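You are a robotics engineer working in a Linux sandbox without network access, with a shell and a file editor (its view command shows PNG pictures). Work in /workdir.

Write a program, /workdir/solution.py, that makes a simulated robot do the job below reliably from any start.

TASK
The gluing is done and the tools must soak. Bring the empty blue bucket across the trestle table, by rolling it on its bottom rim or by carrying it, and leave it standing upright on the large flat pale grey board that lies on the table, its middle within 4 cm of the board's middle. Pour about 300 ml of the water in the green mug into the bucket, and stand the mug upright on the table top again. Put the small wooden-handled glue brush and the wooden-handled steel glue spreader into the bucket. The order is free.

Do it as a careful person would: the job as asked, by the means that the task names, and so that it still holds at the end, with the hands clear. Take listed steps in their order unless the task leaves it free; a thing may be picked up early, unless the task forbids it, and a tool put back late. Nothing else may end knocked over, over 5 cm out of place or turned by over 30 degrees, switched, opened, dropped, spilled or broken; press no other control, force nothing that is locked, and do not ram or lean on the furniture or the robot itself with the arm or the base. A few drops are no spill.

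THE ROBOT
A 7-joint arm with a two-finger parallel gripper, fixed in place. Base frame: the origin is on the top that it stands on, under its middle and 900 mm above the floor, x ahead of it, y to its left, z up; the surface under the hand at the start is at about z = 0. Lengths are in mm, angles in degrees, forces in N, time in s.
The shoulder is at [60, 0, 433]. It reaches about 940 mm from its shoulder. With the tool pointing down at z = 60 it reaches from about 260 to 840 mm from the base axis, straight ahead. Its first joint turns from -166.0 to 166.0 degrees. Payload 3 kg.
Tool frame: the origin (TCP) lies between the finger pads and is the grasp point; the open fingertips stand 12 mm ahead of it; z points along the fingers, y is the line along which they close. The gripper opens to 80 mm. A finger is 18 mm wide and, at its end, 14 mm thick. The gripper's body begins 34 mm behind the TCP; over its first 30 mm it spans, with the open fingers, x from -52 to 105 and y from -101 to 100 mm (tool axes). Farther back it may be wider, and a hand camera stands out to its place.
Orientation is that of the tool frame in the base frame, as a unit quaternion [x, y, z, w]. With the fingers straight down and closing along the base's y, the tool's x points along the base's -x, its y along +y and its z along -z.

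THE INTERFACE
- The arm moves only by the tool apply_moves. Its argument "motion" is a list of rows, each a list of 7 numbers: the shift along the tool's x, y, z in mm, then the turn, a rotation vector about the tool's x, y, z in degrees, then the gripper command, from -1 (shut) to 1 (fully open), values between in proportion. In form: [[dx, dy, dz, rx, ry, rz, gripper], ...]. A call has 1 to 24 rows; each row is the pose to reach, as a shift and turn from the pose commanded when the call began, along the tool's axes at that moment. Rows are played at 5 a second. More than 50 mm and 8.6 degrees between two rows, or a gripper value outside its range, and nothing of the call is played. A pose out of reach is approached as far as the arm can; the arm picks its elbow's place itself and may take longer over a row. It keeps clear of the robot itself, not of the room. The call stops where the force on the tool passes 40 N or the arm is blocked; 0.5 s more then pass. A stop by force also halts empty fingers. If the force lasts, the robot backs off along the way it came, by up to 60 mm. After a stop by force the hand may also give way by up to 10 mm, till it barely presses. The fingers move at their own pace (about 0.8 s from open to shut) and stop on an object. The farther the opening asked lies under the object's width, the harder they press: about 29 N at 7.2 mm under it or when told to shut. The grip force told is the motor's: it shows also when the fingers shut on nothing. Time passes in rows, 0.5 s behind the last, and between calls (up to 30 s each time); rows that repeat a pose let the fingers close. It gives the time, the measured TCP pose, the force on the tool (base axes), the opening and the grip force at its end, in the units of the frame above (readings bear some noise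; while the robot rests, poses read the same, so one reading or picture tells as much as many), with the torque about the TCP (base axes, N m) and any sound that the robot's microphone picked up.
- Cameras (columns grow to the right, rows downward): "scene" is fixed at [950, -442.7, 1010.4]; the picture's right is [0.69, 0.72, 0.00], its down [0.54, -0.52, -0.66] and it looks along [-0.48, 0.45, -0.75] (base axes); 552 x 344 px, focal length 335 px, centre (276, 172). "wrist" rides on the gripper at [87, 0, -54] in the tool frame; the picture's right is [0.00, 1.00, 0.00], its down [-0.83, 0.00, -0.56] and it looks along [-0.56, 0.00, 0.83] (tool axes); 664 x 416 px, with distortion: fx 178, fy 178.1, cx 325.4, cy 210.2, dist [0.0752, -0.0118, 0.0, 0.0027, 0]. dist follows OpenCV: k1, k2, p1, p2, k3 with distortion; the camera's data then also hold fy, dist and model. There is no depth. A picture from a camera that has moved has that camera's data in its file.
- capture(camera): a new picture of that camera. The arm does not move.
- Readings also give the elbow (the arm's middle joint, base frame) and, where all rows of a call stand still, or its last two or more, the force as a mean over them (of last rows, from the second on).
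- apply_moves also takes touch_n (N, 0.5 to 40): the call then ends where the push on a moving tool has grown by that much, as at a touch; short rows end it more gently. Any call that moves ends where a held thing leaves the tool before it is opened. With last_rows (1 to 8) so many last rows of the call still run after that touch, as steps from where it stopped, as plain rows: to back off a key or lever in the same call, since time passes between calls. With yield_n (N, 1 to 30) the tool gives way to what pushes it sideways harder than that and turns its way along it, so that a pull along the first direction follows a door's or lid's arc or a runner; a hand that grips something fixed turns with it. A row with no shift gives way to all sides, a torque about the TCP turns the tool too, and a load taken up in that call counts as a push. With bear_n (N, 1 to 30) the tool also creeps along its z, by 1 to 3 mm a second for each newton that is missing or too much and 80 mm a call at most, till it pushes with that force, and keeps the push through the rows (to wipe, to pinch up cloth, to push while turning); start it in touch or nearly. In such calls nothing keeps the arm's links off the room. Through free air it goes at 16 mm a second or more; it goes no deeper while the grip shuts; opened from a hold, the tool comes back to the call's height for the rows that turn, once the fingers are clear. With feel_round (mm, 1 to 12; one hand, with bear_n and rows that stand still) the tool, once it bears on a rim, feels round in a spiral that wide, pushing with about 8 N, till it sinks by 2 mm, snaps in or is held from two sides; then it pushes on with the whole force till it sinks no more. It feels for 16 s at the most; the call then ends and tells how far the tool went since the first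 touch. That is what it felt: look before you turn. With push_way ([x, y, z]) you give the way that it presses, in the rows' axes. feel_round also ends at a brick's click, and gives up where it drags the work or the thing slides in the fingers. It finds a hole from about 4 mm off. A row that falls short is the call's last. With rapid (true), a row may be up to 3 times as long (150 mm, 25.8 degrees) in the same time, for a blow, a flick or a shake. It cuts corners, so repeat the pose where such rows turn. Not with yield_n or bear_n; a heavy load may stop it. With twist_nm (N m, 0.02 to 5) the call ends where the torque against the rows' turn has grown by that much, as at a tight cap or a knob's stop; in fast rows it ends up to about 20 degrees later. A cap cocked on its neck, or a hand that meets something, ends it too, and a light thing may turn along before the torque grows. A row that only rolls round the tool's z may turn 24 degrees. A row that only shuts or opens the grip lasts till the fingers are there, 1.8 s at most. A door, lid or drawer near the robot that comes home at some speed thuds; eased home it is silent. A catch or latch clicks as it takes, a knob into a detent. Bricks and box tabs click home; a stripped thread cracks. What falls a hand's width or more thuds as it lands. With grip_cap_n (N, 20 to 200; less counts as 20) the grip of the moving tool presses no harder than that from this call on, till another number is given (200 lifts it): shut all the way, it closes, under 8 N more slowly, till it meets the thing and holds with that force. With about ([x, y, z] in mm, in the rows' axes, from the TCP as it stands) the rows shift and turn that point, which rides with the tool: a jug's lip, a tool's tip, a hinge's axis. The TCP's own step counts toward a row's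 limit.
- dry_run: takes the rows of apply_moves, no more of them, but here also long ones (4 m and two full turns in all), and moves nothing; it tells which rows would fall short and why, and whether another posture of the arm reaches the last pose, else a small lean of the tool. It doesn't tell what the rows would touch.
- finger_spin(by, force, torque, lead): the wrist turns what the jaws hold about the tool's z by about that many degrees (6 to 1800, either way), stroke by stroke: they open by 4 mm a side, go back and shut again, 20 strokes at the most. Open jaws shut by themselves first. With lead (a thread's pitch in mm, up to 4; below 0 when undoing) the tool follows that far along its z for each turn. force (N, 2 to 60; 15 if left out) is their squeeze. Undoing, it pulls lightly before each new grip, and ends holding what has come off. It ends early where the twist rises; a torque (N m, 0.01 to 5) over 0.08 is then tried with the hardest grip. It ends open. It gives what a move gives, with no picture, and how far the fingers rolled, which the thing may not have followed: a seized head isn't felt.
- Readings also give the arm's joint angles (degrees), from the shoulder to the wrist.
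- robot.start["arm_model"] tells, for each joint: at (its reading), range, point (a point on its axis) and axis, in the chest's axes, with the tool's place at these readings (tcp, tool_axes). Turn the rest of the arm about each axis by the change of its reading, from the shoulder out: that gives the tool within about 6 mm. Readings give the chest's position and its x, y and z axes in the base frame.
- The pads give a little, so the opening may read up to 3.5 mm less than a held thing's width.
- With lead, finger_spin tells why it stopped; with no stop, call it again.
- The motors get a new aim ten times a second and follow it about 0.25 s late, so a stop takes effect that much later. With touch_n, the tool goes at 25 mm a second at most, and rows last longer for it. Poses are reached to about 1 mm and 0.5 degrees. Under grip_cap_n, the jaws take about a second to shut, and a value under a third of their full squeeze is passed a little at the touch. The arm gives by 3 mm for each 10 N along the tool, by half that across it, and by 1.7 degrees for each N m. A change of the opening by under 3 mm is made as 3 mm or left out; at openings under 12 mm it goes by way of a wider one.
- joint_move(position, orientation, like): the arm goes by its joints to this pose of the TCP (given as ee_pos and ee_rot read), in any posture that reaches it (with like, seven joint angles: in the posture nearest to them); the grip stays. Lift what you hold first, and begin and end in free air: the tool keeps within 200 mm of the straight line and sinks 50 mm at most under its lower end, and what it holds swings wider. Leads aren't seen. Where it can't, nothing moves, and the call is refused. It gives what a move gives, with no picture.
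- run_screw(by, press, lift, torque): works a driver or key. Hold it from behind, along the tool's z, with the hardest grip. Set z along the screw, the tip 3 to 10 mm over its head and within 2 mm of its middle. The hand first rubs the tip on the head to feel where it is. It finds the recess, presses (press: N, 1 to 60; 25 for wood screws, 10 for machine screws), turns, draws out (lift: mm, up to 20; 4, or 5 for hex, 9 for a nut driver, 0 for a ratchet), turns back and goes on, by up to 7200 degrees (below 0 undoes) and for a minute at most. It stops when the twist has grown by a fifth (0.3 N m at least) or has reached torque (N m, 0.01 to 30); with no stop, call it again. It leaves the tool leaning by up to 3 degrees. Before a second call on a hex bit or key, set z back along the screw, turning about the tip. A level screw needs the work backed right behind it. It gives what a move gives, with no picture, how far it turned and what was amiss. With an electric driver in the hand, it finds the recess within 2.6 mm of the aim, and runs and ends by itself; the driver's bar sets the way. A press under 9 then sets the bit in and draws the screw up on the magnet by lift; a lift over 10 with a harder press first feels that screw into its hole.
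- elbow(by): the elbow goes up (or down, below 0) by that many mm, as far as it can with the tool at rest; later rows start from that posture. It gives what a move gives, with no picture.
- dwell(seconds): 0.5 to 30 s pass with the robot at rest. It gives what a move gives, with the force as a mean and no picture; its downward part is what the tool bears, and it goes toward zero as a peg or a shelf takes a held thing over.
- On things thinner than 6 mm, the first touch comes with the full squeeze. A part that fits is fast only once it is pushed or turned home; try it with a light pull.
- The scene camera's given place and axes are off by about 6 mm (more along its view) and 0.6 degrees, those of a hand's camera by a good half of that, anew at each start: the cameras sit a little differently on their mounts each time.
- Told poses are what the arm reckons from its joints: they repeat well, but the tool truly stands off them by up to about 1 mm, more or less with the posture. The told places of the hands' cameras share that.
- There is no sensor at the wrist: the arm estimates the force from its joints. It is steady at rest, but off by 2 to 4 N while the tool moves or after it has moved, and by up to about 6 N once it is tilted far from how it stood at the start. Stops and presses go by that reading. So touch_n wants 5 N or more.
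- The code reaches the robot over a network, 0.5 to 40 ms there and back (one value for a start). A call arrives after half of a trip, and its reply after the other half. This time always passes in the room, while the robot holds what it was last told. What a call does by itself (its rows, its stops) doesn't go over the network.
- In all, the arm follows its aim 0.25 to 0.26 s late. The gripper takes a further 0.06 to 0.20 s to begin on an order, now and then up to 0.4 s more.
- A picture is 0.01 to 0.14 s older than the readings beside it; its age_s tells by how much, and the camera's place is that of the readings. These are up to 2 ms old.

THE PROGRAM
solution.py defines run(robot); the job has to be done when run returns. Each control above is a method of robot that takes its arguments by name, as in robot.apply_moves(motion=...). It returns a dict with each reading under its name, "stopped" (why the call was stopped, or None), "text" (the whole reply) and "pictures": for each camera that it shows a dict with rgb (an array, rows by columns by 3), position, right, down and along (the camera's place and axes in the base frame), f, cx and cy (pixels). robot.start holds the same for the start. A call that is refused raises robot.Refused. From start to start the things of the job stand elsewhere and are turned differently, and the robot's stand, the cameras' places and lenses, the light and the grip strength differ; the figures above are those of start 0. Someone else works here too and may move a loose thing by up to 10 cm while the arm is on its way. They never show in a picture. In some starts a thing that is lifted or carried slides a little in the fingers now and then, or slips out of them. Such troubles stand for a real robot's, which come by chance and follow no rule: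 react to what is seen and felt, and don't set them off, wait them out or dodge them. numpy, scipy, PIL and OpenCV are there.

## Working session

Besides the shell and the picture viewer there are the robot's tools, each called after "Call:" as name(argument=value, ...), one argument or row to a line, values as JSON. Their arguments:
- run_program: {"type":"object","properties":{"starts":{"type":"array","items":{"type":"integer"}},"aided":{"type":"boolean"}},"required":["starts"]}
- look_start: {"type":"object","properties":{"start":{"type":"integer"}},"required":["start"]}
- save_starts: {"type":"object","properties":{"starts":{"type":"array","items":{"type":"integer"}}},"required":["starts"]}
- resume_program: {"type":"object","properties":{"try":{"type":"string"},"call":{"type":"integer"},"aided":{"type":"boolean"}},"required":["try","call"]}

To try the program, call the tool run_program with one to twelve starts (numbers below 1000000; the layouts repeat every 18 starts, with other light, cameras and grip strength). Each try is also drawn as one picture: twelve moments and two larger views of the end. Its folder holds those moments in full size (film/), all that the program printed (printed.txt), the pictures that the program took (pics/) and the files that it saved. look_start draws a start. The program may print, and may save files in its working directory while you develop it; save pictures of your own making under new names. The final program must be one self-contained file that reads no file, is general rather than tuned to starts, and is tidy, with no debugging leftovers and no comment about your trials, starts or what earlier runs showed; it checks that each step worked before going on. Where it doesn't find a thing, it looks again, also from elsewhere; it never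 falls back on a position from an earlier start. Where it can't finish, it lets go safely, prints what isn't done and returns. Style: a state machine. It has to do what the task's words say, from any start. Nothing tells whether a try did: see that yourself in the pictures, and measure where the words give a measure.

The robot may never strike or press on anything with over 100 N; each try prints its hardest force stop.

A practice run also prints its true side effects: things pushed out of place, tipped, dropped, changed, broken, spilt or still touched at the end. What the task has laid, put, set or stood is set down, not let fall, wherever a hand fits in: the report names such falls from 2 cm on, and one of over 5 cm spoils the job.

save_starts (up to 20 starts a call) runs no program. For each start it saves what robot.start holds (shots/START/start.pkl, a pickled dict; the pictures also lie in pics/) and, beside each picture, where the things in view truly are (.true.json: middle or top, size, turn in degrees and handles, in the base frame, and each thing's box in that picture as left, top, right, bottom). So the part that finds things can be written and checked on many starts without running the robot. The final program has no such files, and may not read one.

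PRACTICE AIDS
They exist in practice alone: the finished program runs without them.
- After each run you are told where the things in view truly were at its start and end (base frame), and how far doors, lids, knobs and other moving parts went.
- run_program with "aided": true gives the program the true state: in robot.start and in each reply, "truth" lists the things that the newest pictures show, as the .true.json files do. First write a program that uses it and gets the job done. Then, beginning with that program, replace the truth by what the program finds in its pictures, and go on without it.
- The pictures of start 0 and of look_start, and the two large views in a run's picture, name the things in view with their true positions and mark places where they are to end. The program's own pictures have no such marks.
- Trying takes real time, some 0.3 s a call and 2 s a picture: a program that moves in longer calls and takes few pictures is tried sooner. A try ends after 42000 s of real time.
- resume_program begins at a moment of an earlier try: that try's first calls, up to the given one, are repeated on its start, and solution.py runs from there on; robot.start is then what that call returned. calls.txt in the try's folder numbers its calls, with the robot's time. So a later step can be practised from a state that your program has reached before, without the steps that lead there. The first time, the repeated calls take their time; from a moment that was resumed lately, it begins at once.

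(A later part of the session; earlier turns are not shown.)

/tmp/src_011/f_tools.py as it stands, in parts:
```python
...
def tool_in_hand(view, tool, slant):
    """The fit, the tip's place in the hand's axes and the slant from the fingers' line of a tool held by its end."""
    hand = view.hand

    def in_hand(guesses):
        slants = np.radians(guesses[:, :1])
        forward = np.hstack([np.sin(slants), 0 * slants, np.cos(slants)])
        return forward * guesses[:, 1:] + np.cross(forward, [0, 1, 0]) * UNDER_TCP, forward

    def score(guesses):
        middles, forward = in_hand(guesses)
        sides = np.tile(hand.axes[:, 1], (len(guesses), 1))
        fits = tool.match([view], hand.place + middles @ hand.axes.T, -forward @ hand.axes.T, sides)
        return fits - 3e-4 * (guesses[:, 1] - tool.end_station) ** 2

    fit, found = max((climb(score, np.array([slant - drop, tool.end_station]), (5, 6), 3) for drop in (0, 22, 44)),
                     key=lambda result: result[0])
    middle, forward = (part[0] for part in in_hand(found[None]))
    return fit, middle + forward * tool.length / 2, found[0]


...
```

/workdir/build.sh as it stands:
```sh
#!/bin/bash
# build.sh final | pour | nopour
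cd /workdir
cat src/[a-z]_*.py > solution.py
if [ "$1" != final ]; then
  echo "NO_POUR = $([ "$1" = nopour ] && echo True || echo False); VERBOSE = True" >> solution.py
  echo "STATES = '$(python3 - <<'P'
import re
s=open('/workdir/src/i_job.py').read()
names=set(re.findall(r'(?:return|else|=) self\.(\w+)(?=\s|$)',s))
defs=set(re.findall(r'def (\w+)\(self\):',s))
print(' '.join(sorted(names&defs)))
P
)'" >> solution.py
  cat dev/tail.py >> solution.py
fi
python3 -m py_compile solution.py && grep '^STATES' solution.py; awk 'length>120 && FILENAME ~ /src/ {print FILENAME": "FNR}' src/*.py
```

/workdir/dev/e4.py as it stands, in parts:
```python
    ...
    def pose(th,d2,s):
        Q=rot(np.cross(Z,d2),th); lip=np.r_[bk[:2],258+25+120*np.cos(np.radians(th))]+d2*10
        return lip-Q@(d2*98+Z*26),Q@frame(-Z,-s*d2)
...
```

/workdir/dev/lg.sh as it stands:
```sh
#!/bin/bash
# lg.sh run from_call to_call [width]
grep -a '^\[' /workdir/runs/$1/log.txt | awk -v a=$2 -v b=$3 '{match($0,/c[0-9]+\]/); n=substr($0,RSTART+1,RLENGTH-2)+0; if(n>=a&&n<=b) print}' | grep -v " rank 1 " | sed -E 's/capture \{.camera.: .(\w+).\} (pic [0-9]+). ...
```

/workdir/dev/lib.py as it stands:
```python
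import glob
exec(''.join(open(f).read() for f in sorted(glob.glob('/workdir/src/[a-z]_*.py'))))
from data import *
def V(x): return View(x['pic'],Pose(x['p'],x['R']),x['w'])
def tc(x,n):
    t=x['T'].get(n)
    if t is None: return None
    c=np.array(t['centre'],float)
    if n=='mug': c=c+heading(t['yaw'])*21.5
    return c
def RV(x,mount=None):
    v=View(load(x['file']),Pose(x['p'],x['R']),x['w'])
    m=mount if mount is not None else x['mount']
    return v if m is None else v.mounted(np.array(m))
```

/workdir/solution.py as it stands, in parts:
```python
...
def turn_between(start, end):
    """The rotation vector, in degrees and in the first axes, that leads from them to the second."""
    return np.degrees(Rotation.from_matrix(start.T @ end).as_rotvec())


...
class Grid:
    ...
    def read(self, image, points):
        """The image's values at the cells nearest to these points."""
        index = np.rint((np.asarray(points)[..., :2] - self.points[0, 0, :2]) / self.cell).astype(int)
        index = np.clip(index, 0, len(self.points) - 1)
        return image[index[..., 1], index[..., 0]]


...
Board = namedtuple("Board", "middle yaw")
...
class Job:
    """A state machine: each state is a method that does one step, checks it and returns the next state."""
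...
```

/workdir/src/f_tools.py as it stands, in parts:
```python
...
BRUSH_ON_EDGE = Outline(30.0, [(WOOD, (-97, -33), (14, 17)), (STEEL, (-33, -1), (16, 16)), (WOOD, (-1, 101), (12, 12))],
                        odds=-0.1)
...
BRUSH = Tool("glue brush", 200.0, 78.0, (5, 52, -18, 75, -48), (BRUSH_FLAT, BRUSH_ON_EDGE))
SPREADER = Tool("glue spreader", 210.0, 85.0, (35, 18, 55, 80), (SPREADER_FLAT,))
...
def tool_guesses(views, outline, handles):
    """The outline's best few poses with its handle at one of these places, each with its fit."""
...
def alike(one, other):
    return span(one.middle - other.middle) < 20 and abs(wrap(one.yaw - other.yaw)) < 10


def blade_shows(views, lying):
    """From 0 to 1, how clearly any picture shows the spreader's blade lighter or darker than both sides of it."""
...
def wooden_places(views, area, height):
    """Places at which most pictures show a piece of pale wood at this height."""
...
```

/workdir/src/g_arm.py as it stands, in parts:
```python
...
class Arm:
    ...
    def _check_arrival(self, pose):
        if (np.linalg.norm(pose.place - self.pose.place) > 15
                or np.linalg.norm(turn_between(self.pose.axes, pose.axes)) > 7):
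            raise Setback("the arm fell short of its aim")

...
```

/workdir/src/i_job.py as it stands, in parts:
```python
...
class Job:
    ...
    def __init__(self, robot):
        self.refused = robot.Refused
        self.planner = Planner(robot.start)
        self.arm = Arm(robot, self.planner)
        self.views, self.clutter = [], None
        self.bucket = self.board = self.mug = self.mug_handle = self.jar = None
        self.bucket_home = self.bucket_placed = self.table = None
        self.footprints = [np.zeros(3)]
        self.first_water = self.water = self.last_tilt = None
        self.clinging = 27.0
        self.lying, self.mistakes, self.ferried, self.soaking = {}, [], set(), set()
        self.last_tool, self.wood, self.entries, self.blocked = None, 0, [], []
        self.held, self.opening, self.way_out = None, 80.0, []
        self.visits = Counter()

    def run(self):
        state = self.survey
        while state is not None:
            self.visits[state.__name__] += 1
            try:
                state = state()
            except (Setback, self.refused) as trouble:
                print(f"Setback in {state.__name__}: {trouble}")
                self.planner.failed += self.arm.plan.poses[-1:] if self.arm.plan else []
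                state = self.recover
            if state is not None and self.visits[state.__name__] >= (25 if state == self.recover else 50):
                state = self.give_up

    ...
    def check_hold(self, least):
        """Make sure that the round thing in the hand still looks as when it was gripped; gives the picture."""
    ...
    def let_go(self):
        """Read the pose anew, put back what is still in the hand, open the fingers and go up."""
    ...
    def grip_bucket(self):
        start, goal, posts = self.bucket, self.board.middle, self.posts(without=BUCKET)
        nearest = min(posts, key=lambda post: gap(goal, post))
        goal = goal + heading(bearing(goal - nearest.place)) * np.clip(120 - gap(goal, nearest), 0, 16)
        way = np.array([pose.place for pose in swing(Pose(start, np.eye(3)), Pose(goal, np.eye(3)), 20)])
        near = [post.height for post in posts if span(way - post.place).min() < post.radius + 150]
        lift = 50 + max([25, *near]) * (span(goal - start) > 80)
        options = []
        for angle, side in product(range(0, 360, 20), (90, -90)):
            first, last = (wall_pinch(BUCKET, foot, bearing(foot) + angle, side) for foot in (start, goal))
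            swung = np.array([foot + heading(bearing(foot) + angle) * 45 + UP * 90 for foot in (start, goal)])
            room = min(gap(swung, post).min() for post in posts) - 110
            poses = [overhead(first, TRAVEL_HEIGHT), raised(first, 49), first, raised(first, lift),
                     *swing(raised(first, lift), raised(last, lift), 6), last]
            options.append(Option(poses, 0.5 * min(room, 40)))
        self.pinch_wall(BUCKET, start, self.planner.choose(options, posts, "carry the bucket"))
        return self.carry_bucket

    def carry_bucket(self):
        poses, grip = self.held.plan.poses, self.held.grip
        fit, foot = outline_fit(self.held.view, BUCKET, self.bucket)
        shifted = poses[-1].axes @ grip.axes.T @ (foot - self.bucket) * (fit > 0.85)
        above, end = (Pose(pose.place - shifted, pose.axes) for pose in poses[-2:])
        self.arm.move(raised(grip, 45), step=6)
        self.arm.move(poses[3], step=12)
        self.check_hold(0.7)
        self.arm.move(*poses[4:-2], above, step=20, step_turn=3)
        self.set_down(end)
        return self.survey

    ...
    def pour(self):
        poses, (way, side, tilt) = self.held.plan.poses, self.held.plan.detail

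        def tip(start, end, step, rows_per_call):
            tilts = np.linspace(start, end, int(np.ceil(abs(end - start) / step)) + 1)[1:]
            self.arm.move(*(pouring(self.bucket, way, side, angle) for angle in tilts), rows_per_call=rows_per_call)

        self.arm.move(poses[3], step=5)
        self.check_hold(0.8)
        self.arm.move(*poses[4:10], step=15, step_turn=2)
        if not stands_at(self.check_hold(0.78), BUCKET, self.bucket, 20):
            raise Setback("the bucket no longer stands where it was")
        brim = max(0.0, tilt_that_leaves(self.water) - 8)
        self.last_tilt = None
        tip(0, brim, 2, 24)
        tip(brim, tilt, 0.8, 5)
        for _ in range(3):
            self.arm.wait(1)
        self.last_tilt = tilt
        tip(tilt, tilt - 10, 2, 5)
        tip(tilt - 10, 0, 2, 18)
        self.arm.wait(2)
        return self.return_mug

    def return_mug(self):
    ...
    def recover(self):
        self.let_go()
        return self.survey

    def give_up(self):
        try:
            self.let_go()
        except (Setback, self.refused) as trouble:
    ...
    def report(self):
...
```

Call:
run_program(
  starts=[55,58,62,64,65,15],
  aided=true,
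)

```text
start 55: the program ran to its end; ended at 511 s after 279 calls; force stops 0; side effects: none; picture: runs/014_start55/film.png
truly, at the start (base frame, mm): washing bucket middle [457.0, -31.0, 125.0], turned 136.0 degrees; board offcut middle [64.0, 416.0, 4.0], turned -48.0 degrees; mug middle [405.0, 233.0, 60.0], turned 95.0 degrees; trestle table top [324.0, 93.0, 0.0], turned -127.0 degrees; glue brush middle [803.0, 115.0, 8.0], turned 97.0 degrees; glue spreader middle [566.0, 291.0, 9.0], turned 134.0 degrees
truly, at the end (base frame, mm): washing bucket middle [54.0, 431.0, 133.0], turned -143.0 degrees; board offcut middle [64.0, 416.0, 4.0], turned -48.0 degrees; mug middle [420.0, 39.0, 60.0], turned 112.0 degrees; trestle table top [324.0, 93.0, 0.0], turned -127.0 degrees; glue brush middle [54.0, 389.0, 113.0], turned 150.0 degrees; glue spreader middle [-7.0, 429.0, 111.0], turned 179.0 degrees
truly, parts that move: washing bucket handle turns from -132 (shut) to 132 (open) degrees: 131.6 at the start, 131.6 to 131.6 on the way, 131.6 at the end
Setback in grip_tool: stopped in row 11: the held thing left the tool; the commanded pose is now the measured one
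Done: the bucket is 14 mm from the board's middle and holds about 289 ml and both tools.

start 58: the program ran to its end; ended at 479 s after 239 calls; force stops 0; side effects: none; picture: runs/014_start58/film.png
truly, at the start (base frame, mm): washing bucket middle [489.0, -126.0, 125.0], turned 45.0 degrees; board offcut middle [126.0, 488.0, 4.0], turned -52.0 degrees; mug middle [366.0, 60.0, 60.0], turned -171.0 degrees; glue brush middle [839.0, 82.0, 8.0], turned -27.0 degrees; glue spreader middle [559.0, 267.0, 9.0], turned -124.0 degrees
truly, at the end (base frame, mm): washing bucket middle [120.0, 488.0, 133.0], turned 133.0 degrees; board offcut middle [126.0, 488.0, 4.0], turned -52.0 degrees; mug middle [370.0, 62.0, 60.0], turned -165.0 degrees; glue brush middle [105.0, 434.0, 104.0], turned -99.0 degrees; glue spreader middle [57.0, 500.0, 112.0], turned 171.0 degrees
truly, parts that move: washing bucket handle turns from -132 (shut) to 132 (open) degrees: 131.6 at the start, 131.6 to 131.6 on the way, 131.6 at the end
Done: the bucket is 4 mm from the board's middle and holds about 291 ml and both tools.

start 62: the program ran to its end; ended at 372 s after 179 calls; force stops 0; side effects: none; picture: runs/014_start62/film.png
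truly, at the start (base frame, mm): washing bucket middle [444.0, -57.0, 125.0], turned -128.0 degrees; board offcut middle [48.0, 533.0, 4.0], turned -78.0 degrees; mug middle [278.0, 143.0, 60.0], turned 11.0 degrees; glue brush middle [883.0, 74.0, 8.0], turned 145.0 degrees; glue spreader middle [505.0, 380.0, 9.0], turned -48.0 degrees; glue jar lid middle [672.0, -217.0, 197.0], turned -145.0 degrees
truly, at the end (base frame, mm): washing bucket middle [45.0, 534.0, 133.0], turned -35.0 degrees; board offcut middle [48.0, 533.0, 4.0], turned -78.0 degrees; mug middle [278.0, 143.0, 60.0], turned 11.0 degrees; glue brush middle [46.0, 487.0, 113.0], turned -132.0 degrees; glue spreader middle [-25.0, 545.0, 114.0], turned 169.0 degrees; washing bucket handle middle [-12.0, 452.0, 101.0], turned to 131.6 degrees (shut -132.0, open 132.0)
truly, parts that move: washing bucket handle turns from -132 (shut) to 132 (open) degrees: 131.6 at the start, 131.6 to 131.6 on the way, 131.6 at the end
Done: the bucket is 3 mm from the board's middle and holds about 297 ml and both tools.

start 64: the program ran to its end; ended at 542 s after 283 calls; force stops 0; side effects: none; picture: runs/014_start64/film.png
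truly, at the start (base frame, mm): washing bucket middle [359.0, -64.0, 125.0], turned -178.0 degrees; board offcut middle [85.0, 381.0, 4.0], turned -47.0 degrees; mug middle [497.0, 182.0, 60.0], turned -163.0 degrees; trestle table top [359.0, 58.0, 0.0], turned -127.0 degrees; glue brush middle [869.0, 80.0, 8.0], turned -29.0 degrees; glue spreader middle [649.0, 252.0, 9.0], turned -35.0 degrees
truly, at the end (base frame, mm): washing bucket middle [79.0, 380.0, 133.0], turned -107.0 degrees; board offcut middle [85.0, 381.0, 4.0], turned -47.0 degrees; mug middle [500.0, 181.0, 60.0], turned -167.0 degrees; trestle table top [359.0, 58.0, 0.0], turned -127.0 degrees; glue brush middle [85.0, 310.0, 110.0], turned -107.0 degrees; glue spreader middle [29.0, 379.0, 106.0], turned 178.0 degrees
truly, parts that move: washing bucket handle turns from -132 (shut) to 132 (open) degrees: 131.6 at the start, 131.6 to 131.6 on the way, 131.6 at the end
Setback in grip_bucket: the bucket no longer stands where it was
Setback in grip_tool: stopped in row 5: the held thing left the tool; the commanded pose is now the measured one
Done: the bucket is 4 mm from the board's middle and holds about 300 ml and both tools.

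start 65: the program ran to its end; ended at 408 s after 209 calls; force stops 0; side effects: none; picture: runs/014_start65/film.png
truly, at the start (base frame, mm): washing bucket middle [378.0, -192.0, 125.0], turned -45.0 degrees; board offcut middle [61.0, 399.0, 4.0], turned 142.0 degrees; mug middle [443.0, 157.0, 60.0], turned -175.0 degrees; trestle table top [359.0, 58.0, 0.0], turned -127.0 degrees; glue brush middle [868.0, 81.0, 8.0], turned 137.0 degrees; glue spreader middle [598.0, 244.0, 9.0], turned -31.0 degrees
truly, at the end (base frame, mm): washing bucket middle [47.0, 395.0, 133.0], turned 68.0 degrees; board offcut middle [61.0, 399.0, 4.0], turned 142.0 degrees; mug middle [447.0, 156.0, 60.0], turned -180.0 degrees; trestle table top [359.0, 58.0, 0.0], turned -127.0 degrees; glue brush middle [47.0, 345.0, 113.0], turned -62.0 degrees; glue spreader middle [-26.0, 391.0, 115.0], turned 176.0 degrees; washing bucket handle middle [140.0, 357.0, 101.0], turned to 131.6 degrees (shut -132.0, open 132.0)
truly, parts that move: washing bucket handle turns from -132 (shut) to 132 (open) degrees: 131.6 at the start, 131.6 to 131.6 on the way, 131.6 at the end
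Done: the bucket is 10 mm from the board's middle and holds about 297 ml and both tools.

start 15: the program ran to its end; ended at 434 s after 212 calls; force stops 0; side effects: none; picture: runs/014_start15/film.png
truly, at the start (base frame, mm): washing bucket middle [362.0, -238.0, 125.0], turned 169.0 degrees; board offcut middle [-1.0, 377.0, 4.0], turned -34.0 degrees; mug middle [436.0, 207.0, 60.0], turned 52.0 degrees; trestle table top [359.0, 58.0, 0.0], turned -127.0 degrees; glue brush middle [846.0, 67.0, 8.0], turned -75.0 degrees; glue spreader middle [587.0, 280.0, 9.0], turned -47.0 degrees
truly, at the end (base frame, mm): washing bucket middle [-6.0, 376.0, 133.0], turned -64.0 degrees; board offcut middle [-1.0, 377.0, 4.0], turned -34.0 degrees; mug middle [542.0, -66.0, 60.0], turned 12.0 degrees; trestle table top [359.0, 58.0, 0.0], turned -127.0 degrees; glue brush middle [-1.0, 335.0, 113.0], turned -142.0 degrees; glue spreader middle [-67.0, 340.0, 114.0], turned -138.0 degrees
truly, parts that move: washing bucket handle turns from -132 (shut) to 132 (open) degrees: 131.6 at the start, 131.6 to 131.6 on the way, 131.6 at the end
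Setback in ferry_tool: stopped in row 11: the held thing left the tool; the commanded pose is now the measured one
Done: the bucket is 4 mm from the board's middle and holds about 288 ml and both tools.
```

```bash
cd /workdir; for s in 55 58 62 64 65 15; do echo "$s max real $(grep -ao 'real [0-9]*' runs/014_start$s/log.txt | cut -d' ' -f2 | sort -n | tail -3 | tr '\n' ' ') sum $(grep -ao 'real [0-9]*' runs/014_start$s/log.txt | cut -d' ' -f2 | paste -sd+ | bc) | $(grep -a water_in runs/014_start$s/log.txt | sed -E 's/.*=> ([0-9.]+).*/\1/' | tr '\n' ' ') | $(grep -a 'likeness' runs/014_start$s/log.txt | sed -E 's/.*=> ([0-9.]+).*/\1/' | tr '\n' ' ')"; done; dev/lg.sh 014_start62 66 90 150 | grep -v "find_\|rank"
```

```text
55 max real 201 215 223  sum  | 418.10 129.08  | 0.98 0.99 0.97 
58 max real 202 212 224  sum  | 408.95 118.42  | 0.81 0.98 0.94 
62 max real 223 227 266  sum  | 399.84 102.54  | 0.84 0.98 0.96 
64 max real 209 226 236  sum  | 424.22 123.74  | 0.97 0.99 0.97 
65 max real 217 219 265  sum  | 421.16 123.74  | 0.73 0.98 0.96 
15 max real 279 281 293  sum  | 430.36 142.49  | 0.77 0.98 0.97 
[ 131.3 c66] wrist pic 24
[ 131.3 c66] likeness mug true [277.0, 143.0, 122.0] yaw 12.0 tilt 1 => 0.98 (0.0s)
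[ 135.9 c67] mv 20 -> [362.5 238.9 422.1] w 5.2 F [ 0.4 -1.7 -3.9] q [ 31 -27 8 146 2 63 51] real 12
[ 140.3 c68] mv 19 -> [244.1 472.2 422.4] w 5.1 F [ 1.1 0.3 -1.6] q [ 42 -5 27 125 1 63 67] real 11
[ 144.6 c69] mv 19 -> [ 25.2 616.6 421.1] w 5.1 F [ 0.6 -0.4 -3.2] q [ 59 18 38 100 -12 70 87] real 11
[ 144.6 c70] wrist pic 25
[ 144.6 c70] likeness mug true [19.0, 558.0, 387.0] yaw 40.0 tilt 0 => 0.96 (0.0s)
[ 144.6 c70] outline_fit bucket => (0.97, [ 45.7 533.5 8. ]) (0.1s)
[ 149.2 c71] mv 19 -> [ 25.5 613.5 416.9] w 5.2 F [-1.1 0. -3.6] q [ 51 2 43 131 15 15 65] real 43
[ 150.7 c72] mv 5 -> [ 26.3 611.5 417. ] w 5.2 F [-0.8 -1.2 -2.7] q [ 50 2 45 133 24 10 58] real 55
[ 152.3 c73] mv 5 -> [ 27.2 608. 417.2] w 5.2 F [ 0.1 0.8 -3.7] q [ 50 2 48 134 41 6 44] real 64
[ 154.0 c74] mv 5 -> [ 28.6 604.3 417.2] w 5.2 F [-1.3 -1. -1.7] q [ 48 2 51 132 63 2 23] real 92
[ 155.6 c75] mv 5 -> [ 28.5 600.9 416.8] w 5.2 F [-0.3 0.9 -4. ] q [ 47 4 55 129 89 0 -3] real 150
[ 157.1 c76] mv 5 -> [ 29.9 595.8 415.6] w 5.2 F [ 0.9 -0.7 -2.6] q [ 47 4 53 126 116 2 -31] real 206
[ 158.6 c77] mv 5 -> [ 32. 592.1 412.8] w 5.1 F [-3. -0.7 -1.7] q [ 48 2 49 126 132 6 -48] real 227
[ 160.2 c78] mv 5 -> [ 33.1 587.2 410.7] w 5.1 F [-1.5 -0.3 -2.4] q [ 47 0 48 128 141 12 -56] real 223
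[ 161.5 c79] mv 4 -> [ 33.8 582.2 407.3] w 5.1 F [-0.3 -1.6 0.6] q [ 47 -1 47 131 146 17 -60] real 193
[ 162.9 c80] mv 4 -> [ 34.1 577.9 404.9] w 5.1 F [ 0.9 -1.5 -1.1] q [ 46 -3 47 134 149 22 -64] real 184
[ 164.2 c81] mv 4 -> [ 35.3 573.8 401.2] w 5.1 F [-1.9 0.9 1. ] q [ 45 -4 47 136 152 27 -67] real 177
[ 165.7 c82] dwell 0 -> [ 35.2 573.8 401.2] w 5.1 F [-1.9 0.9 1.4] q [ 45 -4 47 136 152 27 -67] real 193
[ 167.3 c83] dwell 0 -> [ 35.2 573.8 401.3] w 5.1 F [-2. 0.9 1.5] q [ 45 -4 47 136 152 27 -67] real 196
[ 168.8 c84] dwell 0 -> [ 35.2 573.8 401.3] w 5.1 F [-1.9 0.8 1.5] q [ 45 -4 47 136 152 27 -67] real 181
[ 170.3 c85] mv 5 -> [ 32.2 587.8 410.7] w 5.1 F [-0.4 -1.8 -1.6] q [ 47 0 48 128 140 12 -55] real 166
[ 174.3 c86] mv 17 -> [ 25.5 616.6 413.3] w 5.1 F [-1. -0.4 -0.3] q [ 51 4 43 128 7 22 73] real 266
[ 178.0 c87] mv 16 -> [ 24.9 617.1 421.9] w 5.1 F [0.1 0.5 0.2] q [ 59 18 39 100 -13 70 88] real 182
[ 180.6 c88] dwell 0 -> [ 25. 617.1 422.3] w 5.1 F [0.3 0.5 0.3] q [ 59 18 39 100 -13 70 87] real 119
[ 180.6 c88] STATE return_mug
[ 185.1 c89] mv 20 -> [254.6 461.2 422.7] w 5.1 F [ 0.4 -0.4 0.5] q [ 40 -6 27 126 2 63 65] real 171
[ 189.6 c90] mv 19 -> [365.4 225.4 421.8] w 5.1 F [ 0.2 1.3 -0.3] q [ 29 -28 8 147 2 63 50] real 22bash: bc: command not found
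bash: bc: command not found
bash: bc: command not found
bash: bc: command not found
bash: bc: command not found
bash: bc: command not found
```

View /workdir/runs/014_start55/film.png

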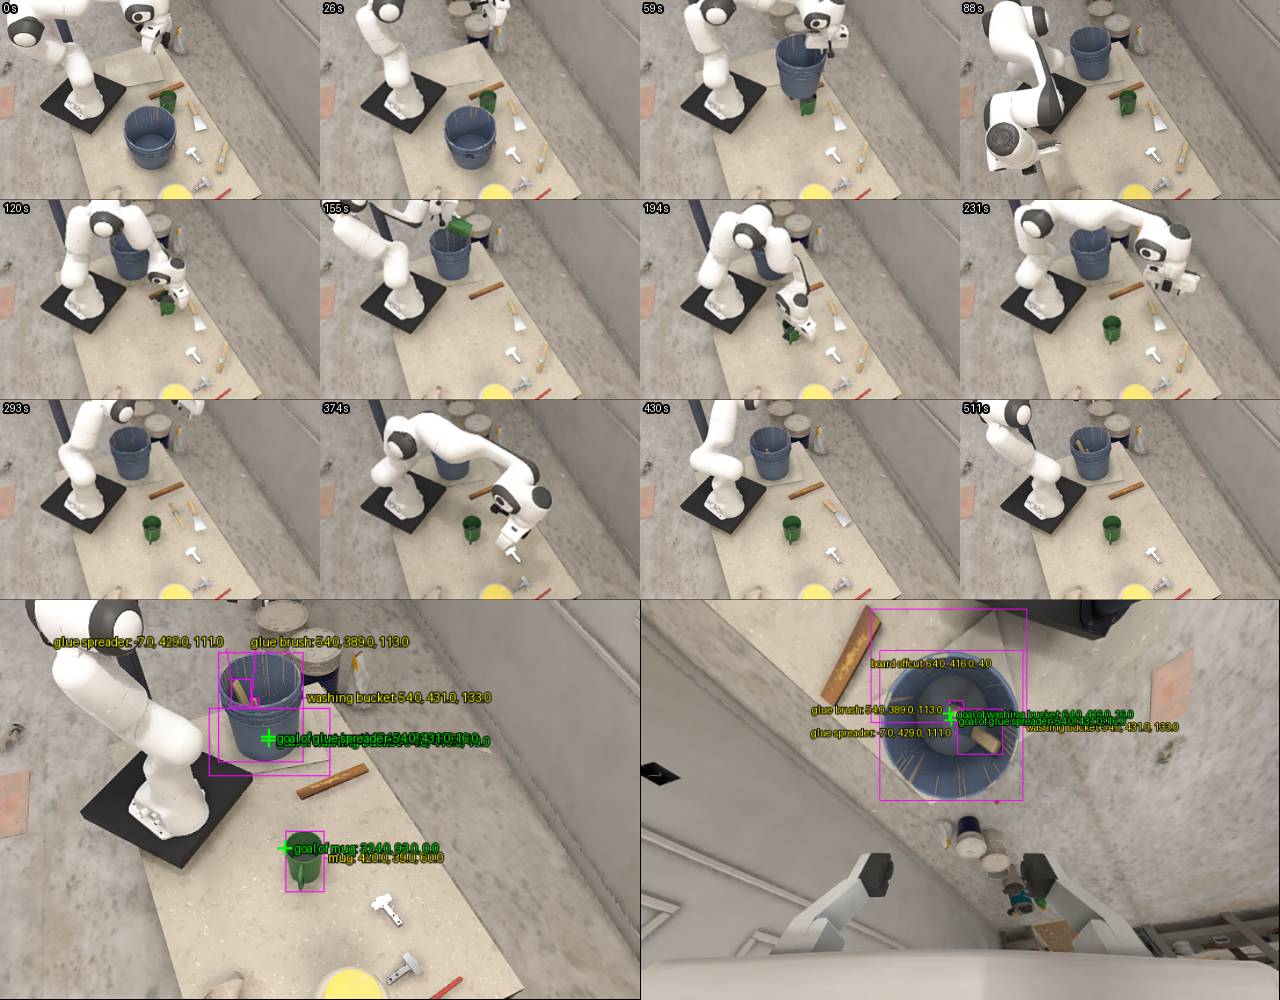

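```bash
cd /workdir && for r in runs/01[134]_start*; do c=$(grep -a wood_in_bucket $r/log.txt | sed -E 's/.*=> ([0-9]+).*/\1/' | uniq | tr '\n' ' '); [ "$c" != "0 " ] && echo "${r#runs/} $c"; done; grep -a "SETBACK" -B8 runs/014_start64/log.txt | grep -a "outline_fit\|capture" | cut -c1-260 | head -4; grep -a "likeness bucket" runs/01[34]_*/log.txt | sed -E 's/.*start([0-9]+).*tilt ([0-9]+) => ([0-9.]+).*/\1:t\2:\3/' | tr '\n' ' '
```

```text
011_start12 0 762 771 801 778 756 803 1380 
011_start13 0 202 196 1043 
011_start5 0 190 193 974 
011_start6 0 654 650 1423 
011_start9 0 200 198 202 1037 
013_start43 0 423 446 1205 
014_start15 0 238 935 
014_start55 0 210 219 984 
014_start58 0 763 768 1573 
014_start62 0 204 899 
014_start64 0 472 463 473 1260 
014_start65 9 0 229 940 
[  41.5 c22]   capture {'camera': 'wrist'} pic 10 {washing bucket: ([330.  -6. 125.], -180.00), board offcut: ([ 85. 381.   4.], -47.00), mug: ([497. 182.  60.], -163.00), glue brush: ([869.  80.   8.], -29.00), glue spreader: ([649. 252.   9.], -35.00), washi
[  41.5 c22]   outline_fit bucket => (0.87, [335.  -32.2   0. ]) (0.1s)
[ 394.4 c201]   capture {'camera': 'wrist'} pic 61 {washing bucket: ([ 79. 380. 133.], -107.00), board offcut: ([ 85. 381.   4.], -47.00), mug: ([500. 181.  60.], -167.00), glue spreader: ([649. 252.   9.], -35.00), cup hinge: ([ 800. -113.    7.], -117.00), t
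[ 399.2 c205]   capture {'camera': 'wrist'} pic 62 {washing bucket: ([ 79. 380. 133.], -107.00), board offcut: ([ 85. 381.   4.], -47.00), mug: ([500. 181.  60.], -167.00), glue spreader: ([650. 254.   9.], -35.00), cup hinge: ([ 800. -113.    7.], -117.00), t
```

```bash
cd /workdir && for r in runs/01[0134]_start*; do echo -n "${r#runs/}: "; grep -a "likeness washing" $r/log.txt | sed -E 's/.*tilt ([0-9]+) => ([0-9.]+).*/t\1 \2;/' | tr '\n' ' '; echo -n " | "; done | fold -w 200; echo; dev/lg.sh 014_start65 20 36 150 | grep -v "find_\|rank"
```

```text
010_start0: t3 0.86;  | 010_start1:  | 010_start16: t0 0.98;  | 010_start17: t1 0.90;  | 010_start2: t2 0.98;  | 010_start3: t1 0.96;  | 011_start1: t2 0.88;  | 011_start10: t0 0.93;  | 011_start11: t
5 0.81;  | 011_start12: t1 0.88;  | 011_start13: t10 0.68; t6 0.82;  | 011_start15: t9 0.72;  | 011_start4: t2 0.85;  | 011_start5: t2 0.90;  | 011_start6: t1 0.96;  | 011_start7: t1 0.95;  | 011_star
t8: t1 0.95;  | 011_start9: t1 0.94;  | 013_start15: t7 0.77;  | 013_start36: t2 0.89;  | 013_start37: t4 0.83;  | 013_start39: t2 0.94;  | 013_start40: t9 0.75;  | 013_start43: t2 0.96;  | 013_start4
4: t1 0.98;  | 013_start46: t2 0.98;  | 013_start47: t8 0.76;  | 013_start50: t9 0.73;  | 013_start52: t3 0.89;  | 013_start53: t10 0.71;  | 014_start15: t7 0.77;  | 014_start55: t2 0.98;  | 014_start
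58: t5 0.81;  | 014_start62: t5 0.84;  | 014_start64: t2 0.97;  | 014_start65: t8 0.73;  | 
[ 41.5 c20] mv 3 -> [ 483.2 -245.7 399.9] w 50.0 F [ 1.5 0.2 -0.3] q [-17 -5 -12 128 -2 63 -92] real 2
[ 43.2 c21] mv 6 -> [ 482.9 -246.6 285.9] w 50.0 F [-0.5 1.2 -1.8] q [-18 6 -13 134 1 46 -94] real 2
[ 43.2 c22] wrist pic 10
[ 43.2 c22] outline_fit bucket => (0.97, [ 380. -196.9 0. ]) (0.1s)
[ 45.9 c23] mv 10 {'touch_n': 8} -> [ 483.2 -246.9 237.7] w 50.0 F [-0.2 1.3 0.8] q [-18 11 -12 135 3 39 -96] real 3
[ 48.0 c24] mv 5 -> [ 483.2 -246.3 237.5] w 3.4 F [-1.8 0.8 -0.1] q [-18 11 -12 136 3 39 -96] real 4
[ 48.0 c25] wrist pic 11
[ 48.0 c25] STATE carry_bucket
[ 48.0 c25] outline_fit bucket => (0.93, [ 382.8 -206.9 0. ]) (0.1s)
[ 50.5 c26] mv 8 -> [ 483.6 -246.4 281.7] w 6.1 F [ 0.7 1. -9.2] q [-18 6 -12 134 1 47 -94] real 7
[ 53.1 c27] mv 11 -> [ 483.7 -246.2 406.7] w 6.1 F [-1.8 1.2 -8.2] q [-17 -5 -12 127 -2 64 -92] real 6
[ 53.1 c28] wrist pic 12
[ 53.1 c28] likeness washing bucket true [394.0, -206.0, 279.0] yaw -42.0 tilt 8 => 0.73 (0.0s)
[ 57.5 c29] mv 18 -> [528.7 88.6 408.8] w 6.1 F [ 1.3 0.2 -5. ] q [ 3 -7 7 129 1 64 -90] real 12
[ 61.6 c30] mv 18 -> [367.5 378.8 411.7] w 6.1 F [ 2.5 0.4 -5. ] q [ 24 -6 26 127 4 65 -88] real 9
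[ 65.7 c31] mv 18 -> [ 58.4 507.1 412.6] w 6.3 F [ 1.5 -0.8 -6.1] q [ 43 -4 46 123 4 66 -85] real 10
[ 67.6 c32] mv 7 -> [ 58.6 508.2 310.4] w 6.3 F [ 0.2 -0.1 -4.6] q [ 44 8 46 129 -7 52 -78] real 5
[ 70.7 c33] mv 13 {'touch_n': 12} -> [ 59.1 508.7 272.7] w 6.1 F [-1.2 0. -3.9] q [ 46 14 44 130 -12 47 -74] real 7
[ 73.7 c34] mv 13 {'touch_n': 12} -> [ 57.6 508.7 246.3] w 3.6 F [ 1. 1.3 -3.5] q [ 47 17 42 131 -16 43 -71] TOUCH row 12
[ 75.3 c35] mv 3 -> [ 57.7 508. 246.2] w 49.8 F [0.6 1.2 0.4] q [ 47 17 42 131 -16 43 -71] real 3
[ 76.9 c36] mv 5 -> [ 58. 507.5 315.6] w 49.8 F [ 2.8 1.1 -2.2] q [ 43 7 47 130 -6 51 -78] real 2
[ 76.9 c36] STATE survey
```

```bash
cd /workdir && python3 - <<'E'
def sub(path, old, new):
    s=open(path).read()
    assert s.count(old)==1, (path, old, s.count(old))
    open(path,'w').write(s.replace(old,new))
f='src/i_job.py'
sub(f,"lift = 50 + max([25, *near])","lift = 62 + max([25, *near])")
sub(f,"        self.check_hold(0.7)\n","        self.check_hold(0.62 if self.visits[\"carry_bucket\"] < 3 else 0.45)\n")
sub(f,'''        try:
            self.let_go()
        except (Setback, self.refused) as trouble:
            print(f"Couldn't clear the hand: {trouble}")
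        return self.report()
''','''        for _ in range(3):
            try:
                self.let_go()
                break
            except self.troubles as trouble:
                print(f"Couldn't clear the hand: {trouble}")
        return self.report()
''')
sub(f,"        self.refused = robot.Refused\n","        self.troubles = (Setback, robot.Refused, ValueError)\n")
sub(f,"            except (Setback, self.refused) as trouble:\n","            except self.troubles as trouble:\n")
E
./build.sh final; sed -n '/^# -* the two tools/,/^class Clutter/p' solution.py; sed -n '/^class Arm/,/^def camera_at/p' solution.py; python3 -m pyflakes solution.py 2>&1 | head; cd dev; python3 t22.py | cut -c1-130 | grep -v "('bucket'.*('mug'"
```

```text
# ---------------------------------------------------------------- the two tools

WOOD, STEEL = 0.22, -0.07
PINCH_HEIGHT = 17.0  # the TCP's height over the table as it takes a tool by its end


class Outline:
    """How a lying tool looks from above. Its parts have widths at stations from its middle toward the handle."""

    def __init__(self, height, parts, odds=0.0):
        self.height, self.odds = height, odds
        end = parts[-1][1][-1] + 13
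        along, across = np.meshgrid(np.arange(-end, end + 1, 4), np.arange(-28, 29, 4))
        warmth = np.zeros(along.shape)
        for colour, places, widths in parts:
            inside = np.minimum(np.interp(along, places, widths) / 2 - np.abs(across),
                                np.minimum(along - places[0], places[-1] - along))
            warmth += colour * np.clip(0.5 + inside / 6, 0, 1)
        self.along, self.across, self.warmth = along.ravel(), across.ravel(), warmth.ravel()

    def match(self, views, middles, axes, sides, stride=1):
        """How well the pictures show the tool in each of these poses: 1 is perfect, 0 no better than nothing."""
        along, across, model = self.along[::stride], self.across[::stride], self.warmth[::stride]
        points = middles[:, None] + along[:, None] * axes[:, None] + across[:, None] * sides[:, None]
        explained = total = shown = 0
        for view in views:
            warm = view.sample(view.tool_warmth, points)
            seen = np.isfinite(warm)
            count = np.maximum(seen.sum(1, keepdims=True), 1)
            error = np.nan_to_num(warm - model)
            expected = seen * (model - (seen * model).sum(1, keepdims=True) / count)
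            error = seen * (error - error.sum(1, keepdims=True) / count)
            total += (expected ** 2).sum(1)
            explained += (expected ** 2 - error ** 2).sum(1)
            shown = np.maximum(shown, seen @ (model > WOOD / 2).astype(float) / (model > WOOD / 2).sum())
        return explained / (total + 1e-6) * np.minimum(1, shown / 0.8)


Tool = namedtuple("Tool", "name length end_station stations outlines")
Lying = namedtuple("Lying", "middle yaw")
BRUSH_FLAT = Outline(15.0, [(WOOD, (-95, -33), (29, 30)), (STEEL, (-33, -1), (30, 30)),
                            (WOOD, (-1, 28, 50, 70, 101), (27, 19, 29, 26, 12))])
BRUSH_ON_EDGE = Outline(30.0, [(WOOD, (-97, -33), (14, 17)), (STEEL, (-33, -1), (16, 16)), (WOOD, (-1, 101), (12, 12))],
                        odds=-0.1)
SPREADER_FLAT = Outline(18.0, [(STEEL, (-105, -4), (70, 34)), (WOOD, (-4, 106), (32, 32))])
BRUSH = Tool("glue brush", 200.0, 78.0, (5, 52, -18, 75, -48), (BRUSH_FLAT, BRUSH_ON_EDGE))
SPREADER = Tool("glue spreader", 210.0, 85.0, (35, 18, 55, 80), (SPREADER_FLAT,))


def lying_fits(views, outline, poses, stride=1):
    """How well the pictures show the outline on the table in each of these poses (x, y, yaw)."""
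    middles = np.column_stack([poses[:, :2], np.full(len(poses), 0.67 * outline.height)])
    return outline.match(views, middles, heading(poses[:, 2]), heading(poses[:, 2] + 90), stride) + outline.odds


def settle(views, outline, rough):
    """The outline's fit at the best pose near a rough one, and that pose."""
    fit, pose = climb(lambda poses: lying_fits(views, outline, poses), rough, (3, 3, 3), 3)
    return fit, Lying(at_height(pose, 0), pose[2])


def tool_guesses(views, outline, handles):
    """The outline's best few poses with its handle at one of these places, each with its fit."""
    poses = np.array([np.column_stack([(handles - 55 * heading(yaw))[:, :2], np.full(len(handles), yaw)])
                      for yaw in range(0, 360, 10)])
    scores, poses = np.concatenate([lying_fits(views, outline, batch, 4) for batch in poses]), poses.reshape(-1, 3)
    for _ in range(6):
        rough = poses[np.argmax(scores)]
        scores[(span(poses - rough) < 40) & (np.abs(wrap(poses[:, 2] - rough[2])) < 35)] = -np.inf
        yield settle(views, outline, rough)


def lies_near(view, tool, lying):
    """The tool's fit and pose in a picture, if it has barely moved."""
    return max((settle([view], outline, np.r_[lying.middle[:2], lying.yaw]) for outline in tool.outlines),
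               key=lambda result: result[0])


def alike(one, other):
    return span(one.middle - other.middle) < 20 and abs(wrap(one.yaw - other.yaw)) < 10


def blade_shows(views, lying):
    """From 0 to 1, how clearly any picture shows the spreader's blade lighter or darker than both sides of it."""
    line = lying.middle + UP * 4 + np.linspace(-93, -43, 8)[:, None] * heading(lying.yaw)
    bands = line + np.array([[-49, -45, -41], [-15, 0, 15], [41, 45, 49]])[..., None, None] * heading(lying.yaw + 90)
    contrast = 0.0
    for view in views:
        light = view.sample(view.light, bands).reshape(3, -1)
        if np.isfinite(light).mean(1).min() > 0.5:
            left, blade, right = np.nanmedian(light, 1)
            contrast = max(contrast, abs(np.median([blade - left, blade - right, 0])))
    return min(1.0, contrast / 0.15)


def wooden_places(views, area, height):
    """Places at which most pictures show a piece of pale wood at this height."""
    grid = Grid(*area, 4)
    layers = np.array([view.sample(view.tool_warmth, grid.at(height)) for view in views])
    wooden = ((layers > 0.55 * WOOD) & (layers < 1.6 * WOOD)).sum(0) > 0.4 * np.maximum(np.isfinite(layers).sum(0), 1)
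    wooden = ndimage.binary_opening(wooden, np.ones((2, 2))) & in_reach(grid.points)
    return grid.points[::2, ::2][wooden[::2, ::2]][:3000]


def find_tools(views, tools, least, area=WORK_AREA, mistakes=()):
    """How each of these tools lies, as far as the pictures show it; one handle is never taken for two tools."""
    guesses, found = [], {}
    for tool in tools:
        for outline in tool.outlines:
            handles = wooden_places(views, area, 0.67 * outline.height)
            for fit, lying in tool_guesses(views, outline, handles) if len(handles) else ():
                fit -= 0.12 * sum(mistaken is tool and alike(lying, where) for mistaken, where in mistakes)
                if fit > least:
                    guesses.append((fit - 0.25 * (tool is SPREADER and 1 - blade_shows(views, lying)), tool, lying))
    for _, tool, lying in sorted(guesses, key=lambda guess: -guess[0]):
        if tool not in found and all(apart(lying, other) > 20 for other in found.values()):
            found[tool] = lying
    return found


def apart(one, other):
    """How near the middle lines of two lying tools come."""
    stations = np.linspace(-90, 90, 13)[:, None]
    first, second = (lying.middle + stations * heading(lying.yaw) for lying in (one, other))
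    return np.linalg.norm(first[:, None] - second, axis=2).min()


def tool_in_hand(view, tool, slant):
    """The fit, the tip's place in the hand's axes and the slant from the fingers' line of a tool held by its end."""
    hand, outline = view.hand, BRUSH_ON_EDGE if tool is BRUSH and view.opening < 15 else tool.outlines[0]

    def in_hand(guesses):
        slants = np.radians(guesses[:, :1])
        forward = np.hstack([np.sin(slants), 0 * slants, np.cos(slants)])
        return forward * guesses[:, 1:] + np.cross(forward, [0, 1, 0]) * (PINCH_HEIGHT - outline.height / 2), forward

    def score(guesses):
        middles, forward = in_hand(guesses)
        sides = np.tile(hand.axes[:, 1], (len(guesses), 1))
        fits = outline.match([view], hand.place + middles @ hand.axes.T, -forward @ hand.axes.T, sides)
        return fits - 3e-4 * (guesses[:, 1] - tool.end_station) ** 2

    fit, found = max((climb(score, np.array([slant - drop, tool.end_station]), (5, 6), 3) for drop in (0, 22, 44)),
                     key=lambda result: result[0])
    middle, forward = (part[0] for part in in_hand(found[None]))
    return fit, middle + forward * tool.length / 2, found[0]


def wood_in_bucket(view, foot):
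    """How many pixels of a picture from above show wood in the bucket; thin runs of glue don't count."""
    inside = span(view.on_plane(view.pixels, foot[2] + BUCKET.height) - foot) < BUCKET.foot_radius
    return int(ndimage.binary_opening(inside & (view.warm > 0.07) & ~view.hidden, np.ones((3, 3))).sum())


class Clutter:
class Arm:
    """The robot's controls in terms of base-frame poses, with each move checked."""

    def __init__(self, robot, planner):
        self.robot, self.planner = robot, planner
        self.mount = self.plan = None
        self.pose = self.posture = self.width = None
        self._note(robot.start)
        self.command = float(np.clip(self.width / 40 - 1, -1, 1))

    def _note(self, reply):
        self.pose = Pose(np.array(reply["ee_pos"], float), Rotation.from_quat(reply["ee_rot"]).as_matrix())
        self.posture, self.width = np.array(reply["joint angles"], float), reply["gripper_width"]
        return reply.get("stopped")

    def _play(self, poses, step, step_turn, rows_per_call=24, **settings):
        """Move through the poses in rows of at most this size; gives the reason for a stop, if there was one."""
        rows, last = [], self.pose
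        for pose in poses:
            size = max(np.linalg.norm(pose.place - last.place) / step,
                       np.linalg.norm(turn_between(last.axes, pose.axes)) / step_turn)
            rows += straight(last, pose, max(1, int(np.ceil(size))))
            last = pose
        for call in np.array_split(np.arange(len(rows)), -(-len(rows) // rows_per_call)) if rows else ():
            motion = [[*(rows[k].place - self.pose.place) @ self.pose.axes,
                       *turn_between(self.pose.axes, rows[k].axes), self.command] for k in call]
            stopped = self._note(self.robot.apply_moves(motion=np.array(motion).tolist(), **settings))
            if stopped:
                return stopped
            self._check_arrival(rows[call[-1]])
        return None

    def _check_arrival(self, pose):
        if (np.linalg.norm(pose.place - self.pose.place) > 15
                or np.linalg.norm(turn_between(self.pose.axes, pose.axes)) > 7):
            raise Setback("the arm fell short of its aim")

    def move(self, *poses, step=30.0, step_turn=6.0, rows_per_call=24):
        stopped = self._play(poses, step, step_turn, rows_per_call)
        if stopped:
            raise Setback(stopped)

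    def feel(self, pose, force, step=5.0):
        """Move gently toward the pose until something pushes back with this force; gives the way left to go."""
        stopped = self._play([pose], step, 2.0, touch_n=force)
        if stopped and "as was asked" not in stopped:
            raise Setback(stopped)
        return float(np.linalg.norm(pose.place - self.pose.place)) if stopped else 0.0

    def reach(self, pose, within):
        """Feel the way to a pose that should be free."""
        if self.feel(pose, 8) > within and self.feel(pose, 8) > within:
            raise Setback("something is in the hand's way")

    def rise(self, height=TRAVEL_HEIGHT):
        place = self.pose.place
        if place[2] < height - 10:
            upright_to = height if span(place) > 430 else 160
            self.move(raised(self.pose, np.clip(upright_to - place[2], 5, 80)), overhead(self.pose, height))

    def _by_joints(self, pose, posture, halvings):
        """Go to the pose by the joints; a way that the robot refuses is tried in two halves."""
        try:
            stopped = self._note(self.robot.joint_move(
                position=pose.place.tolist(), orientation=Rotation.from_matrix(pose.axes).as_quat().tolist(),
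                like=posture.tolist()))
        except self.robot.Refused as refusal:
            self.wait(0.5)
            if not halvings:
                raise Setback(f"the arm finds no way: {refusal}") from refusal
            halfway = (self.posture + posture) / 2
            place, axes = (part[0] for part in self.planner.forward(halfway[None])[:2])
            height = max(place[2], (self.pose.place[2] + pose.place[2]) / 2)
            self._by_joints(Pose(at_height(place, height), axes), halfway, halvings - 1)
            self._by_joints(pose, posture, halvings - 1)
        else:
            if stopped:
                raise Setback(stopped)
            self._check_arrival(pose)

    def fly(self, plan, height=TRAVEL_HEIGHT):
        """Go up, and over the things to the plan's first pose."""
        self.plan = plan
        self.rise(height)
        self._by_joints(plan.poses[0], plan.posture, 2)

    def jaws(self, opening):
        self.command = opening / 40 - 1
        self._note(self.robot.apply_moves(motion=[[0, 0, 0, 0, 0, 0, self.command]] * (3 if opening else 5)))

    def wait(self, seconds):
        self._note(self.robot.dwell(seconds=seconds))

    def look(self):
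        view = View(self.robot.capture(camera="wrist")["pictures"]["wrist"], self.pose, self.width)
        return view if self.mount is None else view.mounted(self.mount)

    def look_from_afar(self):
        return View(self.robot.capture(camera="scene")["pictures"]["scene"])


def camera_at(place, yaw, lean):
python3.13: No module named pyflakes
```

```bash
cd /workdir && python3 - <<'E'
def sub(path, old, new):
    s=open(path).read()
    assert s.count(old)==1, (path, old, s.count(old))
    open(path,'w').write(s.replace(old,new))
f='src/g_arm.py'
sub(f,'''        for call in np.array_split(np.arange(len(rows)), -(-len(rows) // rows_per_call)) if rows else ():
            motion = [[*(rows[k].place - self.pose.place) @ self.pose.axes,
                       *turn_between(self.pose.axes, rows[k].axes), self.command] for k in call]
''','''        for first in range(0, len(rows), rows_per_call):
            call = rows[first:first + rows_per_call]
            motion = [[*(row.place - self.pose.place) @ self.pose.axes, *turn_between(self.pose.axes, row.axes),
                       self.command] for row in call]
''')
sub(f,"self._check_arrival(rows[call[-1]])","self._check_arrival(call[-1])")
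f='src/f_tools.py'
sub(f,'''    guesses, found = [], {}
    for tool in tools:
        for outline in tool.outlines:
            handles = wooden_places(views, area, 0.67 * outline.height)
            for fit, lying in tool_guesses(views, outline, handles) if len(handles) else ():
                fit -= 0.12 * sum(mistaken is tool and alike(lying, where) for mistaken, where in mistakes)
                if fit > least:
                    guesses.append((fit - 0.25 * (tool is SPREADER and 1 - blade_shows(views, lying)), tool, lying))
''','''    guesses, found = [], {}
    for tool in tools:
        for outline in tool.outlines:
            for fit, lying in tool_guesses(views, outline, area):
                fit -= 0.12 * sum(mistaken is tool and alike(lying, where) for mistaken, where in mistakes)
                if fit > least:
                    doubt = 0.25 * (1 - blade_shows(views, lying)) if tool is SPREADER else 0.0
                    guesses.append((fit - doubt, tool, lying))
''')
s=open(f).read()
i=s.index('def wooden_places'); j=s.index('def find_tools'); wp=s[i:j]; s=s[:i]+s[j:]
s=s.replace('def tool_guesses(views, outline, handles):\n    """The outline\'s best few poses with its handle at one of these places, each with its fit."""\n',
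 wp+'def tool_guesses(views, outline, area):\n    """The outline\'s best few poses with its handle on something wooden, each with its fit."""\n    handles = wooden_places(views, area, outline.face)\n    if not len(handles):\n        return\n')
s=s.replace('np.full(len(poses), 0.67 * outline.height)','np.full(len(poses), outline.face)')
s=s.replace('''        self.height, self.odds = height, odds
''','''        self.height, self.face, self.odds = height, 0.67 * height, odds
''')
s=s.replace('''    hand, outline = view.hand, BRUSH_ON_EDGE if tool is BRUSH and view.opening < 15 else tool.outlines[0]
''','''    hand = view.hand
    outline = BRUSH_ON_EDGE if tool is BRUSH and view.opening < 15 else tool.outlines[0]
''')
open(f,'w').write(s)
E
./build.sh nopour; echo 'Job.needs_water = lambda self: False' >> solution.py; sed -n '203,207p' runs/011_start15/calls.txt; dev/lg.sh 011_start15 203 207 120
```

```text
STATES = 'carry_bucket ferry_tool finish give_up grip_bucket grip_mug grip_tool inspect_board inspect_bucket inspect_mug locate_tools pour recover return_mug soak_tool survey'
203 443.4 s capture
204 445.6 s apply_moves
205 447.1 s apply_moves
206 449.6 s apply_moves
207 450.9 s apply_moves
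[ 443.3 c203] wrist pic 64
[ 445.6 c204] mv 11 -> [457.6 173.9 122.2] w 0.0 F [ 0.3 -1.1 0.6] q [ 8 24 18 144 -116 34 -26] stopped in row 9: the he
[ 445.6 c204] SETBACK grip_tool stopped in row 9: the held thing left the tool; the commanded pose is now the measured o
[ 445.6 c204] STATE recover
[ 447.1 c205] mv 3 -> [457.5 173.8 122.5] w 46.2 F [-0.1 -0.3 1.1] q [ 8 24 18 144 -116 34 -26] 
[ 449.6 c206] mv 10 -> [456.5 174.2 399.8] w 46.2 F [-0.5 -0.5 1.5] q [ 18 -26 10 157 -44 31 -97] 
[ 449.6 c206] STATE survey
[ 450.9 c207] mv 3 -> [456.6 174.2 399.8] w 80.1 F [-0.3 -0.6 1.5] q [ 18 -26 10 157 -44 31 -97] 
```

Call:
resume_program(
  try="011_start15",
  call=206,
  aided=true,
)

```text
start 15: the program ran to its end; ended at 1633 s after 884 calls; force stops 0; side effects: glue brush was dropped, not set down; glue brush was let fall 7 cm into its place; picture: runs/015_start15/film.png
truly, at the start (base frame, mm): washing bucket middle [362.0, -238.0, 125.0], turned 169.0 degrees; board offcut middle [-1.0, 377.0, 4.0], turned -34.0 degrees; mug middle [436.0, 207.0, 60.0], turned 52.0 degrees; trestle table top [359.0, 58.0, 0.0], turned -127.0 degrees; glue brush middle [846.0, 67.0, 8.0], turned -75.0 degrees; glue spreader middle [587.0, 280.0, 9.0], turned -47.0 degrees
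truly, at the end (base frame, mm): washing bucket middle [-8.0, 379.0, 133.0], turned -55.0 degrees; board offcut middle [-1.0, 377.0, 4.0], turned -34.0 degrees; mug middle [541.0, -68.0, 60.0], turned 27.0 degrees; trestle table top [359.0, 58.0, 0.0], turned -127.0 degrees; glue brush middle [516.0, 145.0, 8.0], turned 163.0 degrees; glue spreader middle [587.0, 280.0, 9.0], turned -47.0 degrees
truly, parts that move: washing bucket handle turns from -132 (shut) to 132 (open) degrees: 131.6 at the start, 131.6 to 131.6 on the way, 131.6 at the end
Setback in survey: the board is nowhere to be seen
Setback in survey: the board is nowhere to be seen
Setback in survey: the board is nowhere to be seen
Setback in survey: the board is nowhere to be seen
Setback in survey: the board is nowhere to be seen
Setback in survey: the board is nowhere to be seen
Setback in survey: the board is nowhere to be seen
Setback in survey: the board is nowhere to be seen
Setback in survey: the board is nowhere to be seen
Setback in survey: the board is nowhere to be seen
Setback in survey: the board is nowhere to be seen
Setback in survey: the board is nowhere to be seen
Setback in survey: the board is nowhere to be seen
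Setback in survey: the board is nowhere to be seen
Setback in survey: the board is nowhere to be seen
Setback in survey: the board is nowhere to be seen
Setback in survey: the board is nowhere to be seen
Setback in survey: the board is nowhere to be seen
Setback in survey: the board is nowhere to be seen
Setback in survey: the board is nowhere to be seen
Setback in survey: the board is nowhere to be seen
Setback in survey: the board is nowhere to be seen
Setback in survey: the board is nowhere to be seen
Setback in survey: the board is nowhere to be seen
Setback in survey: the board is nowhere to be seen
Setback in survey: the board is nowhere to be seen
Not done: the bucket isn't on the board's middle; about 0 ml were poured instead of 300; the glue brush isn't in the bucket; the glue spreader isn't in the bucket
```

```bash
cd /workdir && ./build.sh nopour && cat >> solution.py <<'E'
Job.needs_water = lambda self: False
_init = Job.__init__
def _init2(self, robot):
    _init(self, robot)
    self.board = Board(np.array([-1.0, 377.0, 8.0]), 146); self.bucket_home = np.array([362.0, -238.0, 0.0])
Job.__init__ = _init2
E
```

```text
STATES = 'carry_bucket ferry_tool finish give_up grip_bucket grip_mug grip_tool inspect_board inspect_bucket inspect_mug locate_tools pour recover return_mug soak_tool survey'
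```

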